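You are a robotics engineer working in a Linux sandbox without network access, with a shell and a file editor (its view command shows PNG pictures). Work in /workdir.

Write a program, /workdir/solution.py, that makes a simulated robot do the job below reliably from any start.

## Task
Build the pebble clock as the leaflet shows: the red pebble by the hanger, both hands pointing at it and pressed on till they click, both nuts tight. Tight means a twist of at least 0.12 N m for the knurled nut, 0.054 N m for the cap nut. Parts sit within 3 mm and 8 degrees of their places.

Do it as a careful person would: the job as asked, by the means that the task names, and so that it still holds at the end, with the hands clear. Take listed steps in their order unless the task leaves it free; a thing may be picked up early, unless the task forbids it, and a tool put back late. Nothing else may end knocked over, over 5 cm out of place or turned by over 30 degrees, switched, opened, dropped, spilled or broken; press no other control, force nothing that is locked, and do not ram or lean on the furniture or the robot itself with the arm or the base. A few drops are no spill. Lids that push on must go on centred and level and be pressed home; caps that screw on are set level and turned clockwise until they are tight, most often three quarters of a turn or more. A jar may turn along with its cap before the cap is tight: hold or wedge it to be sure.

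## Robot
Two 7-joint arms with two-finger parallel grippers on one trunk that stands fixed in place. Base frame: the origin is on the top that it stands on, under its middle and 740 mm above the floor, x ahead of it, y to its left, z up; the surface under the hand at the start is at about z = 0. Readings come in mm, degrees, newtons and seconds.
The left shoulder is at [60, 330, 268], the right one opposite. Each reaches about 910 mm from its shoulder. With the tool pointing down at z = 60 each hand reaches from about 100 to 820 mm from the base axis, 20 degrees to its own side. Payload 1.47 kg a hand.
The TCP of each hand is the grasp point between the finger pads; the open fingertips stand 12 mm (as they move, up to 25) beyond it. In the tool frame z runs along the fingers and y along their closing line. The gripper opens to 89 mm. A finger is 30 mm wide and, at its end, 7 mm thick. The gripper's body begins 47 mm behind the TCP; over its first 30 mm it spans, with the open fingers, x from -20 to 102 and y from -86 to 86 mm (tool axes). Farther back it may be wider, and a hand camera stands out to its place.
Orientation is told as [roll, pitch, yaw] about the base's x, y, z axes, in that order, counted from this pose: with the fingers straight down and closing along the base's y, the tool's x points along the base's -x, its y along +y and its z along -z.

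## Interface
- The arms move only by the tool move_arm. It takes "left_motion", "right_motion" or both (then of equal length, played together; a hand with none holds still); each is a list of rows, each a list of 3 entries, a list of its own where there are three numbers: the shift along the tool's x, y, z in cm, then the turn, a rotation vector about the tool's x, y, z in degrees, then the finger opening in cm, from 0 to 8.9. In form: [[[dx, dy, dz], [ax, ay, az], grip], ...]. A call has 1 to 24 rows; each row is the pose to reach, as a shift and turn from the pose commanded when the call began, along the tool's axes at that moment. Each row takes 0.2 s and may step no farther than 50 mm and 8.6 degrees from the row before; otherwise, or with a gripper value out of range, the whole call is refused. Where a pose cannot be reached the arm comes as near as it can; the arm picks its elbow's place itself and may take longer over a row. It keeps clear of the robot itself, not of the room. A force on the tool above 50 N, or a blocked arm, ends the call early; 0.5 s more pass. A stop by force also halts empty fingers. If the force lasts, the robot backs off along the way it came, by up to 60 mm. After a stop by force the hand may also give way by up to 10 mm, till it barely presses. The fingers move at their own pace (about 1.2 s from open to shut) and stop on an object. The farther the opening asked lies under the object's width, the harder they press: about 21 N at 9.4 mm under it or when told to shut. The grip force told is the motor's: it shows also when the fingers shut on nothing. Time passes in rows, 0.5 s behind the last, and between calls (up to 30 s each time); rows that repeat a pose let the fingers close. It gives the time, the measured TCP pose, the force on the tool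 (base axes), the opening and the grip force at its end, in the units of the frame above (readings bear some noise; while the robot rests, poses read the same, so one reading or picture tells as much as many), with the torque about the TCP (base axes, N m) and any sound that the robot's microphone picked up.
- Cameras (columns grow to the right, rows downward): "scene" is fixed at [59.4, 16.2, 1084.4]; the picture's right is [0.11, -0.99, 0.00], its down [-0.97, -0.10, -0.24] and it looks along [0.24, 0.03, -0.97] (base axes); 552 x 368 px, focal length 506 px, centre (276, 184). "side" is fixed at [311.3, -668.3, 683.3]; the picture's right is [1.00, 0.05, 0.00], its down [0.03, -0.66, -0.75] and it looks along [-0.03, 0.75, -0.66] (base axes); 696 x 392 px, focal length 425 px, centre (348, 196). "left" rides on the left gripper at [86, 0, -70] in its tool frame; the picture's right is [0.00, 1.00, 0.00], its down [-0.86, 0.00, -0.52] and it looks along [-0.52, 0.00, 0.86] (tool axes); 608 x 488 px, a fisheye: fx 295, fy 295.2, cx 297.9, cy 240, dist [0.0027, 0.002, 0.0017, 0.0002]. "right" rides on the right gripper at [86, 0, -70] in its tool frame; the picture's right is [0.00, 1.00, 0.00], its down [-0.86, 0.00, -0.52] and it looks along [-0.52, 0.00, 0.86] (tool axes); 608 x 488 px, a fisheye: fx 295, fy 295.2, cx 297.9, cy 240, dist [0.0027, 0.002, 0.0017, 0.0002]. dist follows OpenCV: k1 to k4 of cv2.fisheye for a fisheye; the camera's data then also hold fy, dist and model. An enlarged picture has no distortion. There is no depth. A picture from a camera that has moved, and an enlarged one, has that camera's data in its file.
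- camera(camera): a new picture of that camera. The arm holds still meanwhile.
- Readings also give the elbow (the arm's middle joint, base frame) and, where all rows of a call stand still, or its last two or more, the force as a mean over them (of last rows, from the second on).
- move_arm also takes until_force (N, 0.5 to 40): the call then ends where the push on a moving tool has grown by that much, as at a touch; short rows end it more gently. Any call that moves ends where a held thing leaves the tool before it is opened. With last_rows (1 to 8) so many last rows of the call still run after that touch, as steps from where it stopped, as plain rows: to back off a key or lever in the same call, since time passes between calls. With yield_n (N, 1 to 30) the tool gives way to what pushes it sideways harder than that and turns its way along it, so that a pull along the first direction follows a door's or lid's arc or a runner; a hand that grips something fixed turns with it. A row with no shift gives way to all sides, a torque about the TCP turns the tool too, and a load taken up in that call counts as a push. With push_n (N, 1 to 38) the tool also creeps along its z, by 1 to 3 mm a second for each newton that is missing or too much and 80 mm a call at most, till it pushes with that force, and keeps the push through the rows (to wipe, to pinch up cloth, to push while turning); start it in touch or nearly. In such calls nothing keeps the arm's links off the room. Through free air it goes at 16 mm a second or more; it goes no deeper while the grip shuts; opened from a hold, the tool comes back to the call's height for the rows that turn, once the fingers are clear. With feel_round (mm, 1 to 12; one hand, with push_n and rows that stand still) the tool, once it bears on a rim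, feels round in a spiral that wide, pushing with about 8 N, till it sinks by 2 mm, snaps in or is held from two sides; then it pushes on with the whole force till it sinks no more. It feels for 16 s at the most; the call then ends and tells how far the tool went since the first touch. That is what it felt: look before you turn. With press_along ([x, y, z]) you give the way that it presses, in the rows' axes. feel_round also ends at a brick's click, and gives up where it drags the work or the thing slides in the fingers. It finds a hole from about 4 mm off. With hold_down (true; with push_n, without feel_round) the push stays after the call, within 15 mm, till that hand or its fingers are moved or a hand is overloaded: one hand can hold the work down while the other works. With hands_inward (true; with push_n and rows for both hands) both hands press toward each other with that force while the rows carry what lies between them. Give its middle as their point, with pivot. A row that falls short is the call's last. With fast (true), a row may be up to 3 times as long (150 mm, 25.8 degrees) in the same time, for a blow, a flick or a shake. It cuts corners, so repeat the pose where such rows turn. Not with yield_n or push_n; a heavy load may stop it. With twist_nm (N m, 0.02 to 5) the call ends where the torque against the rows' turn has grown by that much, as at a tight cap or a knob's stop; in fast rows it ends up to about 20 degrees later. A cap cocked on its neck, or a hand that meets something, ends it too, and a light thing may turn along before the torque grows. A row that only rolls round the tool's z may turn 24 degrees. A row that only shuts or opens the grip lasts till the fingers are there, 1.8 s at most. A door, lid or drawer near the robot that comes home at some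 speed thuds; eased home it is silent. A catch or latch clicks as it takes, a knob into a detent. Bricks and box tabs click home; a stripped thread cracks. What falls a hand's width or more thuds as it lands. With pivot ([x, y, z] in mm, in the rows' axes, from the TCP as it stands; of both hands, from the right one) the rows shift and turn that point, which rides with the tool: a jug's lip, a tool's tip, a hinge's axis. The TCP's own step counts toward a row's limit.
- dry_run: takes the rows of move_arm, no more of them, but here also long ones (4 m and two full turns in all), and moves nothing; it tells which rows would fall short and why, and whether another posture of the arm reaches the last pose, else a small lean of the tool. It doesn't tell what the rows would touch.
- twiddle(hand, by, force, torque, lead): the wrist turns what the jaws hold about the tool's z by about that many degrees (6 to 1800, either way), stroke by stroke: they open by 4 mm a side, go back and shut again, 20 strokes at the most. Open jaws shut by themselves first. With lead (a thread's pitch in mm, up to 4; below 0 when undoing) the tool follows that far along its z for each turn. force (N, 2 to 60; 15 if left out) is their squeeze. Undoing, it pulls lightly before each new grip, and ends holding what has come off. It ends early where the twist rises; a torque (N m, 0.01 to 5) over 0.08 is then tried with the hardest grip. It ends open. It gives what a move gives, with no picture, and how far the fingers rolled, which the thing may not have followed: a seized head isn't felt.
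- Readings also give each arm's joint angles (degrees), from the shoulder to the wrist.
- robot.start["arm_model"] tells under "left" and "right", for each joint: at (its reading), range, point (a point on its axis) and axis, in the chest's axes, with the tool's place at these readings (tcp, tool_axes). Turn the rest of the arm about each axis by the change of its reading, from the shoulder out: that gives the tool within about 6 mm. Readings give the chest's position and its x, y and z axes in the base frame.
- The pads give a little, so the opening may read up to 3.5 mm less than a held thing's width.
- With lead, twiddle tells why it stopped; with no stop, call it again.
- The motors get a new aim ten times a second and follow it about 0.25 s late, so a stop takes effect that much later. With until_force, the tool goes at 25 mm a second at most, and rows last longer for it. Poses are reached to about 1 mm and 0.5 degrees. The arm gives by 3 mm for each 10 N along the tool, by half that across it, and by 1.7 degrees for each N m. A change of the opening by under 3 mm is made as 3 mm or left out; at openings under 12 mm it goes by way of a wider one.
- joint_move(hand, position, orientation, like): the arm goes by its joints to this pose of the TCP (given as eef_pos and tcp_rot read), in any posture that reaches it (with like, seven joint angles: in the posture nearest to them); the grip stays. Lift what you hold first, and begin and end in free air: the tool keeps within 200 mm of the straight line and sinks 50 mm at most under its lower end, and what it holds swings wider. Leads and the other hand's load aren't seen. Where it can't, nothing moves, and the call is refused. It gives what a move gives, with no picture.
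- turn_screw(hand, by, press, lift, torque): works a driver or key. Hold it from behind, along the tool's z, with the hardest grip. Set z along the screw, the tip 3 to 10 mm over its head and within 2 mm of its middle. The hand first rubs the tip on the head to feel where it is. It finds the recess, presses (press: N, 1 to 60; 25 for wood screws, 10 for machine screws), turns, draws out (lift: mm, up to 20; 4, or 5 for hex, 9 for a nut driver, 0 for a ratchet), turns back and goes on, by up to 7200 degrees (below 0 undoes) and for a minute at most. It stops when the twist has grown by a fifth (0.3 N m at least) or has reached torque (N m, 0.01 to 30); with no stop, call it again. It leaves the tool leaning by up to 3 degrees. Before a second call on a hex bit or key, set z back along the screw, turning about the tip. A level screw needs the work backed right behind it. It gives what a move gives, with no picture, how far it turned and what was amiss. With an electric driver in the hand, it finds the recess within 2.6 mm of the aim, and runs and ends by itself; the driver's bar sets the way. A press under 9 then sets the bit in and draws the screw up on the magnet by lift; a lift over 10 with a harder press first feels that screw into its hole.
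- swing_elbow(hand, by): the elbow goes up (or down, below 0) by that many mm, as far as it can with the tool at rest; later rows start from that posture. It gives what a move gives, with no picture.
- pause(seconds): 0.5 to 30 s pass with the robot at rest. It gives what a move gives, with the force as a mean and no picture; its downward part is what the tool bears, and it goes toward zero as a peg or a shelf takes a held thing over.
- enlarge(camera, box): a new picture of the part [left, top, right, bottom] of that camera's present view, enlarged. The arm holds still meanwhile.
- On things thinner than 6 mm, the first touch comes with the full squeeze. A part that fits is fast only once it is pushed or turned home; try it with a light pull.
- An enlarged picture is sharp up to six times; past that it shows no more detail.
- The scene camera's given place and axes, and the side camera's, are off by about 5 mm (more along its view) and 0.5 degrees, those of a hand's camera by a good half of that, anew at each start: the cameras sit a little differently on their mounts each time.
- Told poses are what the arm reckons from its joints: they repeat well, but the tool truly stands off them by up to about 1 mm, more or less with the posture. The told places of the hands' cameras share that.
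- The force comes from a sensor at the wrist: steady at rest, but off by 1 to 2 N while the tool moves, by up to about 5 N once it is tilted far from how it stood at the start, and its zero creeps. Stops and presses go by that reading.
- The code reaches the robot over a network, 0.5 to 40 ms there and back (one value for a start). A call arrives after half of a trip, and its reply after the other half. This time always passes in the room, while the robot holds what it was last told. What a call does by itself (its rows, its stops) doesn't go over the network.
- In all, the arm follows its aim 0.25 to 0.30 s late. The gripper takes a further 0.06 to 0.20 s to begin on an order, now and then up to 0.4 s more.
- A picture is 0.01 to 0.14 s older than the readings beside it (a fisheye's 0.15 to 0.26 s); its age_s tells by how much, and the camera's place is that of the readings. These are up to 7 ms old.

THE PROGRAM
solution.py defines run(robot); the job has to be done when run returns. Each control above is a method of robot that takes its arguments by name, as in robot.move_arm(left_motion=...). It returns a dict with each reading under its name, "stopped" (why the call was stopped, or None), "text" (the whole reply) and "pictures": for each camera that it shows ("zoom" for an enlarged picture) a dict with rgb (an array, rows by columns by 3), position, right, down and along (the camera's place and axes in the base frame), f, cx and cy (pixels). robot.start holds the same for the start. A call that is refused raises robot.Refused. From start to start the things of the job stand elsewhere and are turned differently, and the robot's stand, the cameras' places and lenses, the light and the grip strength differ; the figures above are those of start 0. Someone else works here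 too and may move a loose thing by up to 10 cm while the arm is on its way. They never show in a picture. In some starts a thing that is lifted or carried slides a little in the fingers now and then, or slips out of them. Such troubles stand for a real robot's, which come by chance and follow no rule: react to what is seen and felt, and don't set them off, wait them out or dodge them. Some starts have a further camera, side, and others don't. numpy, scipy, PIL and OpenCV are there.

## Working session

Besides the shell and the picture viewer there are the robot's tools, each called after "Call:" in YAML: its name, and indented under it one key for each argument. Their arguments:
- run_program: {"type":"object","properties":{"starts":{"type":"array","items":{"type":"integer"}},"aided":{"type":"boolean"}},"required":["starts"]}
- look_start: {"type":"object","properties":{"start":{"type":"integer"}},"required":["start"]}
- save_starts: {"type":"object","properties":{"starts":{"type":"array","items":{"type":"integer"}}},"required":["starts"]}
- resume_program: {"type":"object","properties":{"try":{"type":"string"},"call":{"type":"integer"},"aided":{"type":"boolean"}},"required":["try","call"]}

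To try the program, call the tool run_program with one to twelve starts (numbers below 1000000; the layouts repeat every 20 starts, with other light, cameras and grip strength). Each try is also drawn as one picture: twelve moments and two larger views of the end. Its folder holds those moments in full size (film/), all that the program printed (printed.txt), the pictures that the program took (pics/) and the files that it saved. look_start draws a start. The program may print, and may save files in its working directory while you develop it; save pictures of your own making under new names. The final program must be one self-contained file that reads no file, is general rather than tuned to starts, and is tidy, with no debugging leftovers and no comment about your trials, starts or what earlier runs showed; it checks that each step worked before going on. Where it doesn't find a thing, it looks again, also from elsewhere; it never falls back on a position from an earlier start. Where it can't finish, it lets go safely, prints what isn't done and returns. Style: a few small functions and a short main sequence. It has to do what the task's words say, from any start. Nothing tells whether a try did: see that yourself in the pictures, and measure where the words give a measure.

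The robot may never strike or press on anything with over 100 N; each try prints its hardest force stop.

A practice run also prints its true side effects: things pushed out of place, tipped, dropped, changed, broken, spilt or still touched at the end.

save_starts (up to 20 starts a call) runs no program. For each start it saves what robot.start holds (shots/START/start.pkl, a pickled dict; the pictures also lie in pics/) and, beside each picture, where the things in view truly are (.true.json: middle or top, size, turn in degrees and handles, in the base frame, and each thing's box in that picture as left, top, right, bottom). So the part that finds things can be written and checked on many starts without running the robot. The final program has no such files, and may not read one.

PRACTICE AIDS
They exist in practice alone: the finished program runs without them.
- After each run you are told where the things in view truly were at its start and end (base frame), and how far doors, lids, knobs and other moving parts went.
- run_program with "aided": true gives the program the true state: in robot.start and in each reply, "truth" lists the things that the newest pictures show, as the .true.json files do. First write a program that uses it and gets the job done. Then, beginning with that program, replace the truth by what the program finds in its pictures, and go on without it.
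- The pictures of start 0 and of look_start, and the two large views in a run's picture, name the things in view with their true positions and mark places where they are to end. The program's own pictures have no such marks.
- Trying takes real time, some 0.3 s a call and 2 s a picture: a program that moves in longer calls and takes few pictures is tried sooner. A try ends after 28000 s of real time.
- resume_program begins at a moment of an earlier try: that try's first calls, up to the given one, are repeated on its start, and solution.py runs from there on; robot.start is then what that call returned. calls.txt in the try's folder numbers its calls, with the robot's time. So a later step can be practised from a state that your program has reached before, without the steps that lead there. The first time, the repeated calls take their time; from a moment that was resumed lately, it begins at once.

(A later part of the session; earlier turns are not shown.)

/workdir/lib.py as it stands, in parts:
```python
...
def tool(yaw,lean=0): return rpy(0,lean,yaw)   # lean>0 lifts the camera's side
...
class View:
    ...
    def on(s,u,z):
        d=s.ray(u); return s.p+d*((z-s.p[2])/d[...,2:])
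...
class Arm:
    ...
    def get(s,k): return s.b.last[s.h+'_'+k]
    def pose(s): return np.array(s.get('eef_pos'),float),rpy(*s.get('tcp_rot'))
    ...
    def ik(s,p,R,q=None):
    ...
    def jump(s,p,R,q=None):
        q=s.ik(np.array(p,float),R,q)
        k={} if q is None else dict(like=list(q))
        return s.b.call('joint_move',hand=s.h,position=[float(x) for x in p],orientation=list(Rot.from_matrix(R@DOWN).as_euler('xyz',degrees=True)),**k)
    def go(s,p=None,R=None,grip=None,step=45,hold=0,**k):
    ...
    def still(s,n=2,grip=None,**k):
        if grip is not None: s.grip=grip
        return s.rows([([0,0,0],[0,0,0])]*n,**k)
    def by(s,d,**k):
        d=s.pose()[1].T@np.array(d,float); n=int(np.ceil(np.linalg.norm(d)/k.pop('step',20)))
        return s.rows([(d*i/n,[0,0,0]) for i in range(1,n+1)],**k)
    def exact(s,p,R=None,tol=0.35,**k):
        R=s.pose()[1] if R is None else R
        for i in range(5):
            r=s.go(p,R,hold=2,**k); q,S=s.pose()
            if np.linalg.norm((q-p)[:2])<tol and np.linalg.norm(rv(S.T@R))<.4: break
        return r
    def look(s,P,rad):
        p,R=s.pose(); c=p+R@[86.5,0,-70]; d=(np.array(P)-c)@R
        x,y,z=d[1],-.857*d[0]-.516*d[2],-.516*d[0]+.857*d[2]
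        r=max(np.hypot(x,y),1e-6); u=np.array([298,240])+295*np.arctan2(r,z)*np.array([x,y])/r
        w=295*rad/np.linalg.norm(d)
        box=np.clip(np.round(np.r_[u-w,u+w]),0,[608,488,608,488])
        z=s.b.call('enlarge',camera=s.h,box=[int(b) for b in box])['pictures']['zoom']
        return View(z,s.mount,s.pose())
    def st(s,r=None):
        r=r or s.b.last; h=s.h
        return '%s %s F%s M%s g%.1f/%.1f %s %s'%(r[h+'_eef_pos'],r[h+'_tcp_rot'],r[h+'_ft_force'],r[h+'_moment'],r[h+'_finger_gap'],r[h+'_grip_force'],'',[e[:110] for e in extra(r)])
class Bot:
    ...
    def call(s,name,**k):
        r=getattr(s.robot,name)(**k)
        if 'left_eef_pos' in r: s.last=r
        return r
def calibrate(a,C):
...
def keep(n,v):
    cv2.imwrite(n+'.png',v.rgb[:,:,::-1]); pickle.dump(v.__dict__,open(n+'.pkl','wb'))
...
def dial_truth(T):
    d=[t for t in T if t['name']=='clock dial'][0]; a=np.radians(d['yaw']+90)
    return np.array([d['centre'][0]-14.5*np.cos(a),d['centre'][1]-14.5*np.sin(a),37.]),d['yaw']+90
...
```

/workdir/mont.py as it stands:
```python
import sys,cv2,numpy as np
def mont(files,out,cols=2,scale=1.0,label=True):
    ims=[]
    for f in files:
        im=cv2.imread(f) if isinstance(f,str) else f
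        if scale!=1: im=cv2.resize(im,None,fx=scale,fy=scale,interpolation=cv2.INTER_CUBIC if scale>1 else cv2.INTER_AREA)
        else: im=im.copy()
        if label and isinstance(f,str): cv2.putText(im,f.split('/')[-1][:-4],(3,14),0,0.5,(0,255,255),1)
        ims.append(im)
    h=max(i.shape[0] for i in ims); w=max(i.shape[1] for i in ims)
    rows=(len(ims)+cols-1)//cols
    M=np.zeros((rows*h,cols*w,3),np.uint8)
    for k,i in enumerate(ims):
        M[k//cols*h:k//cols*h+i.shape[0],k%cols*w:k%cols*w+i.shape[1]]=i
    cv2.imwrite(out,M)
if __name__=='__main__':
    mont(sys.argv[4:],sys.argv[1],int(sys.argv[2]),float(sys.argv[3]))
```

View /workdir/v/a.png

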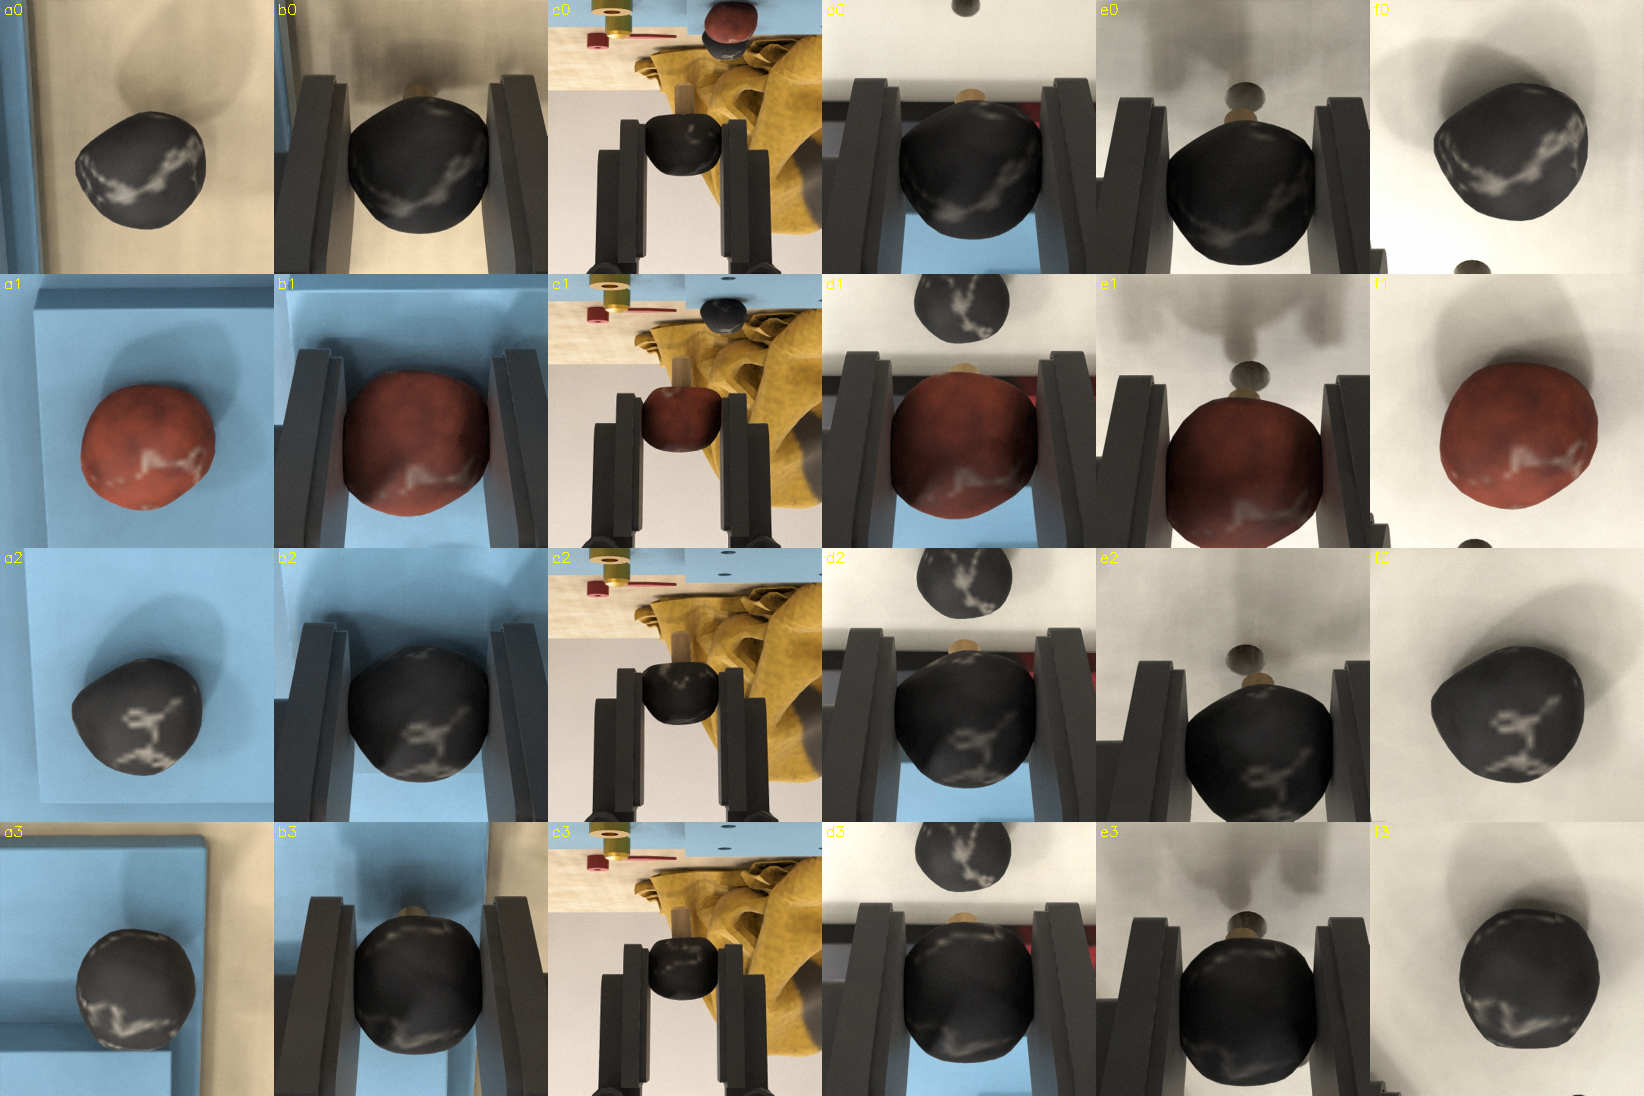

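```bash
cd /workdir; cat >> lib.py <<'E'
def tr(b,P,r=25):
    T=[t for t in b.last.get('truth',[]) if np.linalg.norm(np.array(t['centre'])-P)<r and 'dial' not in t['name']]
    return [(t['name'][:4],t['centre'],t['yaw'],t['tilt'],t['foot_top_z']) for t in T]
def named(T,n): return [t for t in T if t['name']==n][0]
E
cat > e9.py <<'E'
def main(robot):
    b=Bot(robot); L,R=b.L,b.R
    T=robot.start['truth']; C,dyaw=dial_truth(T)
    R.go([330,-100,260]); D=calibrate(R,C)
    R.jump([350,-300,200],tool(-90)); calibrate(L,C)
    L.jump([D[0],D[1]+150,125],tool(-90,-40))
    N=np.array(named(T,'knurled nut')['centre'])
    R.jump(N+[0,0,110],tool(-90)); R.still(3,grip=35); R.still(3)
    v=R.look(N,25)
    hsv=cv2.cvtColor(v.rgb,cv2.COLOR_RGB2HSV); m=((hsv[...,0]>12)&(hsv[...,0]<26)&(hsv[...,1]>120)).astype(np.uint8)
    c=max(cv2.findContours(m,cv2.RETR_EXTERNAL,cv2.CHAIN_APPROX_NONE)[0],key=cv2.contourArea)[:,0]
    (x,y),r=cv2.minEnclosingCircle(v.on(c,22)[:,:2].astype(np.float32)); print('nut',x,y,r)
    R.exact([x,y,60]); R.exact([x,y,16+24.5])
    R.still(1,grip=10)
    R.by([0,0,20]); R.go([x,y,120])
    R.exact([D[0],D[1],71+24])
    R.by([0,0,-40],until_force=4); print(R.st())
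    R.still(5,push_n=5); print(R.st())
    t0=time.time()
    for i in range(4):
        r=b.call('twiddle',hand='right',by=1800,force=20,torque=0.18,lead=1.25); print(R.st(),r['clock'],time.time()-t0)
        if r['stopped']: break
    R.by([0,0,70])
    for k,(n,off,zs) in enumerate((('hour hand',15.5,42),('minute hand',23.5,51))):
        t=named(T,n); a=t['yaw']+90; u=np.array([np.cos(np.radians(a)),np.sin(np.radians(a)),0]); P=np.array(t['centre'])-off*u
        flip=0; yaw=(a+230)%360-230
        if yaw>10: yaw-=180; flip=180
        R.jump(P+[0,0,110],tool(yaw)); R.still(3,grip=30); R.still(3)
        keep('a%d'%k,R.look(P+u*off,40))
        R.exact([P[0],P[1],60]); R.exact([P[0],P[1],2+25]); R.still(1,grip=4); print(R.st())
        R.by([0,0,20]); R.go([P[0],P[1],120]); 
        R.jump([D[0],D[1]-20,110],tool(-180+flip)); R.still(3)
        keep('b%d'%k,L.look([D[0]-off*(1 if flip==0 else -1)*0,D[1]-20,87],50)); keep('c%d'%k,R.look([D[0],D[1]-20,87],50))
        R.jump([D[0],D[1],110],tool(dyaw-flip)); R.exact([D[0],D[1],70+27]); print(R.st())
        keep('d%d'%k,R.look([D[0],D[1],70],40))
        for i in range(3):
            R.by([0,0,zs+27-R.pose()[0][2]-3],until_force=4,step=5); print('down',R.st())
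        keep('e%d'%k,L.look([D[0],D[1],50],40))
        R.still(10,push_n=12); print('push',R.st())
        R.still(10,push_n=25); print('push',R.st())
        R.still(1,grip=25); R.by([0,0,50]); R.still(2)
        keep('f%d'%k,L.look([D[0],D[1],50],50)); print(tr(b,D[:3],50))
    pickle.dump((D,L.mount,R.mount),open('cal.pkl','wb'))
E
cat lib.py e9.py > solution.py
```

```text
(no output)
```

Call:
run_program:
  starts: [12]
  aided: true

```text
start 12: the program ran to its end; ended at 316 s after 126 calls; force stops 0; side effects: none; picture: runs/011_start12/film.png
truly, at the start (base frame, mm): clock dial middle [307.0, 40.0, 33.0], turned -89.0 degrees; pegged pebble middle [349.0, -200.0, 24.0], turned -152.0 degrees; pegged pebble middle [264.0, 366.0, 23.0], turned 85.0 degrees; pegged pebble middle [264.0, 310.0, 23.0], turned -155.0 degrees; pegged pebble middle [349.0, -260.0, 24.0], turned 14.0 degrees; pegged pebble middle [264.0, 254.0, 23.0], turned 43.0 degrees; pegged pebble middle [320.0, 366.0, 23.0], turned -129.0 degrees; pegged pebble middle [398.0, -147.0, 22.0], turned -104.0 degrees; pegged pebble middle [320.0, 310.0, 23.0], turned -136.0 degrees; pegged pebble middle [320.0, 254.0, 23.0], turned 129.0 degrees; pegged pebble middle [454.0, -225.0, 14.0], turned -64.0 degrees; pegged pebble middle [376.0, 366.0, 23.0], turned 177.0 degrees; pegged pebble middle [376.0, 310.0, 23.0], turned -177.0 degrees; knurled nut middle [290.0, -208.0, 18.0], turned 90.0 degrees; hour hand middle [237.0, -116.0, 5.0], turned 69.0 degrees; minute hand middle [341.0, -368.0, 5.0], turned 157.0 degrees
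truly, at the end (base frame, mm): clock dial middle [307.0, 40.0, 33.0], turned -89.0 degrees; pegged pebble middle [351.0, -197.0, 24.0], turned -150.0 degrees; pegged pebble middle [264.0, 366.0, 23.0], turned 85.0 degrees; pegged pebble middle [264.0, 310.0, 23.0], turned -155.0 degrees; pegged pebble middle [354.0, -257.0, 24.0], turned 17.0 degrees; pegged pebble middle [264.0, 254.0, 23.0], turned 43.0 degrees; pegged pebble middle [320.0, 366.0, 23.0], turned -129.0 degrees; pegged pebble middle [389.0, -157.0, 20.0], turned 3.0 degrees; pegged pebble middle [320.0, 310.0, 23.0], turned -136.0 degrees; pegged pebble middle [320.0, 254.0, 23.0], turned 129.0 degrees; pegged pebble middle [454.0, -225.0, 14.0], turned -64.0 degrees; pegged pebble middle [376.0, 366.0, 23.0], turned 177.0 degrees; pegged pebble middle [376.0, 310.0, 23.0], turned -177.0 degrees; knurled nut middle [293.0, 40.0, 38.0], turned 91.0 degrees; hour hand middle [225.0, -130.0, 5.0], turned 95.0 degrees; minute hand middle [316.0, 40.0, 57.0], turned -90.0 degrees
```

```bash
cd /workdir/runs/011_start12; cat log.txt; python3 ../../mont.py ../../v/a.png 4 0.7 [a-f]0.png [a-f]1.png
```

```text
cal right [1.47, -2.03, 2.44, -0.24, -0.28, 0.39, 293.26, 40.28, 33.2, 0.18] [[0.11, 0.18], [-0.01, 0.03], [0.13, -0.12], [-0.23, -0.04], [0.0, -0.03]]
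cal left [-2.61, 0.84, 0.51, -0.38, -0.43, 0.55, 293.84, 40.77, 32.81, 0.69] [[0.03, -0.13], [-0.05, 0.07], [-0.11, -0.03], [-0.06, 0.03], [0.22, 0.06]]
nut 290.872802734375 -207.14926147460938 10.414666175842285
[293.0, 40.3, 67.9] [-0.1, 0.3, -90.1] F[0.1, -0.3, 0.4] M[-0.01, 0.03, 0.0] g20.9/27.8  ['stopped in row 2 (right hand): the force on the tool changed by as much as was asked; the commanded pose now l']
[293.1, 40.4, 67.9] [-0.1, 0.2, -90.1] F[-1.2, -2.2, 5.0] M[-0.07, 0.07, -0.01] g20.9/27.6  []
[292.6, 39.4, 64.5] [-0.4, -0.6, 79.6] F[-0.2, -0.2, 0.2] M[0.02, -0.03, 0.01] g31.9/0.0  ['fingers rolled: 1090.0', 'strokes: 7'] 131.0 32.923574924468994
[292.2, 39.5, 60.8] [-1.0, -0.4, 79.4] F[0.2, -0.1, 0.2] M[0.0, 0.05, 0.01] g31.9/0.0  ['fingers rolled: 900.0', 'strokes: 6'] 190.8 64.47341847419739
[292.2, 39.4, 59.9] [0.7, 1.1, -111.4] F[-0.1, -0.1, 0.2] M[0.01, 0.0, 0.02] g31.5/0.0  ['fingers rolled: 173.0', 'strokes: 4', 'stopped: the twist at the wrist rose to the torque asked for'] 223.7 84.12271857261658
[249.8, -122.1, 28.5] [0.4, -0.1, 159.5] F[-1.7, 2.3, 15.3] M[0.11, 0.08, 0.0] g13.3/19.2  []
[293.3, 40.0, 96.8] [0.1, 0.2, 1.0] F[0.0, -0.1, 0.2] M[0.01, 0.0, 0.0] g4.9/0.1  []
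down [293.6, 40.8, 89.4] [0.1, 0.2, 1.0] F[-0.2, -1.1, 0.9] M[-0.04, 0.02, 0.01] g4.9/0.4  ['stopped in row 4 (right hand): the force on the tool changed by as much as was asked; the commanded pose now l']
down [293.8, 41.9, 90.5] [0.1, 0.2, 1.0] F[-0.4, 0.0, 1.8] M[0.01, 0.02, 0.0] g4.9/0.0  ['stopped in row 2 (right hand): the force on the tool changed by as much as was asked; the commanded pose now l']
down [293.6, 40.3, 89.1] [0.1, 0.2, 0.9] F[0.1, 0.1, 0.1] M[-0.02, 0.02, -0.01] g4.9/0.1  ['stopped in row 2 (right hand): the force on the tool changed by as much as was asked; the commanded pose now l']
push [293.8, 40.0, 69.4] [-0.2, 0.2, 0.8] F[-2.6, -7.3, 12.5] M[-0.15, 0.09, 0.01] g6.1/26.9  []
push [294.4, 39.9, 66.6] [-0.1, 0.1, 0.7] F[-4.9, -13.1, 24.6] M[-0.21, 0.13, 0.02] g6.1/26.6  []
[('knur', [293.0, 40.0, 38.0], 91.0, 0, [34.0, 42.0])]
[350.6, -347.0, 26.3] [0.1, 0.0, -113.0] F[0.1, -0.1, 0.2] M[0.01, 0.03, 0.01] g14.8/28.1  []
[293.2, 40.5, 97.2] [0.1, -0.1, 0.8] F[0.1, -0.3, 0.1] M[0.04, 0.04, 0.01] g14.8/27.3  []
down [292.9, 40.3, 91.7] [0.1, -0.1, 0.8] F[-0.2, -0.3, 0.3] M[0.02, -0.01, 0.02] g14.8/27.6  ['stopped in row 3 (right hand): the force on the tool changed by as much as was asked; the commanded pose now l']
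down [293.0, 40.3, 91.8] [0.1, -0.1, 0.8] F[-0.2, -0.5, 0.6] M[0.02, 0.0, 0.02] g14.8/27.2  ['stopped in row 2 (right hand): the force on the tool changed by as much as was asked; the commanded pose now l']
down [292.9, 40.2, 91.5] [0.1, -0.1, 0.8] F[-0.1, -0.4, 0.3] M[0.01, 0.0, 0.02] g14.8/27.9  ['stopped in row 2 (right hand): the force on the tool changed by as much as was asked; the commanded pose now l']
push [292.8, 40.2, 79.5] [0.1, -0.1, 0.8] F[-3.7, -5.9, 12.2] M[-0.11, 0.05, 0.01] g14.8/27.8  []
push [295.1, 39.9, 66.8] [0.1, -0.2, 0.7] F[-4.4, -12.0, 26.5] M[-0.22, 0.16, 0.03] g14.8/27.1  ['heard: snap']
[('knur', [293.0, 40.0, 38.0], 91.0, 0, [34.0, 42.0]), ('minu', [316.0, 40.0, 57.0], -90.0, 0, [53.0, 62.0])]
real 183.9910638332367
```

View /workdir/v/a.png

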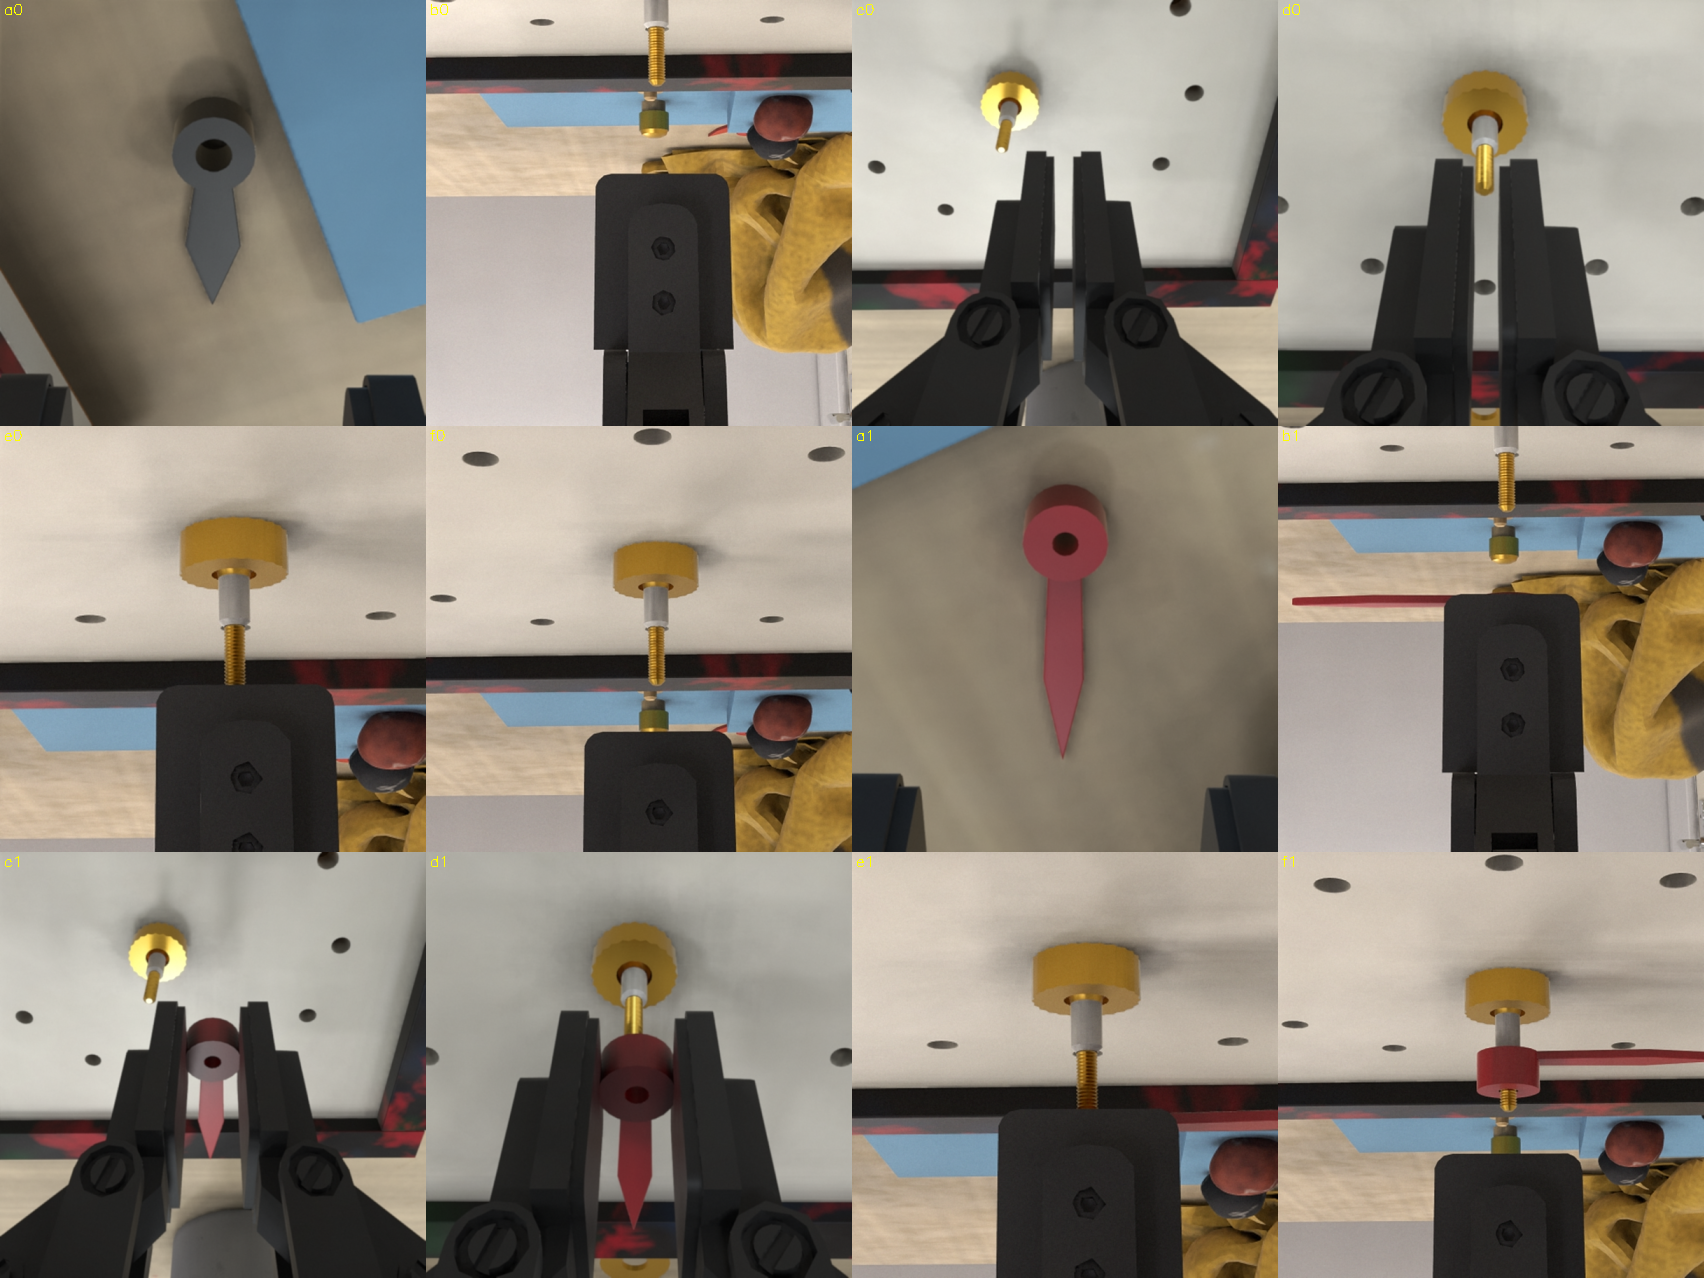

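```bash
cd /workdir; cat >> lib.py <<'E'
def viewpose(P,az,el,d):
    R=tool(az+180,np.clip(el-49,-22,15)); a,e=np.radians([az,el])
    c=np.array(P)+d*np.array([np.cos(a)*np.cos(e),np.sin(a)*np.cos(e),np.sin(e)])
    return c-R@[86.5,0,-70],R
E
cat > e10.py <<'E'
def main(robot):
    b=Bot(robot); L,R=b.L,b.R
    T=robot.start['truth']; C,dyaw=dial_truth(T)
    R.go([330,-100,260]); D=calibrate(R,C)
    R.jump([300,-560,280],tool(-90)); DL=calibrate(L,C); L.jump([300,500,280],tool(-90))
    S=np.array([D[0]-10,D[1]-36,34.])
    for name,A,P in (('red',R,[349.3,-199,24]),('black',R,[458,-239,14]),('grey',L,[264,254,23])):
        P=np.array(P,float)
        A.jump(P+[0,0,110],tool(-90)); A.still(3,grip=36); A.still(3)
        A.exact([P[0],P[1],70]); A.exact([P[0],P[1],P[2]+25]); A.still(1,grip=10)
        A.by([0,0,20]); A.go([P[0],P[1],130]); A.jump([S[0],S[1],130],tool(-90)); A.exact([S[0],S[1],78])
        A.by([0,0,-10],until_force=2,step=1); print(A.st()); A.still(1,grip=36); A.by([0,0,60]); A.still(3,grip=89)
        Q=S+[0,0,16]
        if A is L: L.jump([300,500,280],tool(-90))
        k=0
        for el,d,azs in ((70,190,(90,170,250,330)),(45,200,range(330,80,-30)),(22,250,range(110,315,22))):
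            for az in azs:
                p,M=viewpose(Q,az,el,d)
                if R.ik(p,M) is None: print('no',az,el); continue
                try: R.jump(p,M)
                except robot.Refused as e: print(az,el,e); continue
                R.still(3); keep('%s%02d'%(name,k),R.look(Q,22)); k+=1
        print(name,tr(b,Q))
        if A is R:
            R.jump([S[0],S[1],130],tool(-90)); R.still(3,grip=36); R.exact([S[0],S[1],73]); R.still(1,grip=10); R.by([0,0,60])
            R.jump([P[0],P[1],130],tool(-90)); R.exact([P[0],P[1],P[2]+40]); R.by([0,0,-15],until_force=3); R.still(1,grip=36); R.by([0,0,80]); R.jump([300,-560,280],tool(-90))
E
cat lib.py e10.py > solution.py
```

```text
(no output)
```

Call:
run_program:
  starts: [9]
  aided: true

```text
start 9: the program ran to its end; ended at 414 s after 336 calls; force stops 0; side effects: none; picture: runs/012_start9/film.png
truly, at the start (base frame, mm): clock dial middle [341.0, 37.0, 33.0], turned -91.0 degrees; pegged pebble middle [350.0, -200.0, 24.0], turned -152.0 degrees; pegged pebble middle [264.0, 366.0, 23.0], turned 85.0 degrees; pegged pebble middle [264.0, 310.0, 23.0], turned -155.0 degrees; pegged pebble middle [350.0, -260.0, 24.0], turned 14.0 degrees; pegged pebble middle [264.0, 254.0, 23.0], turned 43.0 degrees; pegged pebble middle [320.0, 366.0, 23.0], turned -129.0 degrees; pegged pebble middle [421.0, -158.0, 22.0], turned 92.0 degrees; pegged pebble middle [320.0, 310.0, 23.0], turned -136.0 degrees; pegged pebble middle [320.0, 254.0, 23.0], turned 129.0 degrees; pegged pebble middle [458.0, -240.0, 14.0], turned 17.0 degrees; pegged pebble middle [376.0, 366.0, 23.0], turned 177.0 degrees; pegged pebble middle [376.0, 310.0, 23.0], turned -177.0 degrees; knurled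 nut middle [290.0, -208.0, 18.0], turned 90.0 degrees; hour hand middle [241.0, -125.0, 10.0], turned -17.0 degrees; minute hand middle [290.0, -396.0, 5.0], turned -93.0 degrees
truly, at the end (base frame, mm): clock dial middle [341.0, 37.0, 33.0], turned -91.0 degrees; pegged pebble middle [349.0, -199.0, 24.0], turned -152.0 degrees; pegged pebble middle [264.0, 366.0, 23.0], turned 85.0 degrees; pegged pebble middle [263.0, 311.0, 23.0], turned -155.0 degrees; pegged pebble middle [349.0, -260.0, 24.0], turned 14.0 degrees; pegged pebble middle [315.0, 1.0, 47.0], turned 44.0 degrees; pegged pebble middle [319.0, 366.0, 23.0], turned -129.0 degrees; pegged pebble middle [420.0, -158.0, 22.0], turned 92.0 degrees; pegged pebble middle [319.0, 310.0, 23.0], turned -136.0 degrees; pegged pebble middle [319.0, 254.0, 23.0], turned 128.0 degrees; pegged pebble middle [458.0, -240.0, 14.0], turned 16.0 degrees; pegged pebble middle [375.0, 366.0, 23.0], turned 177.0 degrees; pegged pebble middle [375.0, 310.0, 23.0], turned -178.0 degrees; knurled nut middle [289.0, -208.0, 18.0], turned 90.0 degrees; hour hand middle [240.0, -124.0, 10.0], turned -18.0 degrees; minute hand middle [290.0, -396.0, 5.0], turned -93.0 degrees
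```

```bash
cd /workdir/runs/012_start9; cut -c1-200 log.txt; python3 ../../mont.py ../../v/a.png 11 0.25 red*.png black*.png grey*.png
```

```text
cal right [-1.54, -2.81, -4.28, 0.32, 0.05, -0.01, 325.68, 37.9, 33.01, -0.44] [[0.01, 0.05], [0.05, 0.04], [0.01, 0.02], [0.03, -0.04], [-0.09, -0.08]]
cal left [1.68, 1.07, -2.63, -0.14, 0.05, 0.46, 326.33, 37.22, 33.91, -0.77] [[-0.04, 0.03], [0.08, 0.02], [0.02, 0.05], [-0.07, -0.04], [-0.01, -0.06]]
[315.9, 2.9, 73.1] [0.0, -0.1, -89.8] F[0.0, -0.4, 0.5] M[0.03, 0.02, 0.0] g25.8/27.8  ['stopped in row 7 (right hand): the force on the tool changed by as much as was asked; the commanded pose now l'
red [('pegg', [315.0, 2.0, 48.0], -152.0, 0, [34.0, 63.0])]
[315.8, 2.2, 73.3] [0.1, -0.1, -89.8] F[-0.1, 0.1, 0.8] M[-0.02, 0.0, 0.01] g24.3/27.8  ['stopped in row 7 (right hand): the force on the tool changed by as much as was asked; the commanded pose now l
black [('pegg', [316.0, 1.0, 48.0], 16.0, 0, [34.0, 62.0])]
[315.6, 1.6, 71.6] [0.0, 0.0, -90.1] F[-0.2, 0.1, 0.6] M[-0.03, -0.04, -0.02] g20.9/27.3  ['stopped in row 7 (left hand): the force on the tool changed by as much as was asked; the commanded pose now 
grey [('pegg', [315.0, 1.0, 47.0], 44.0, 0, [34.0, 60.0])]
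real 216.56315350532532
```

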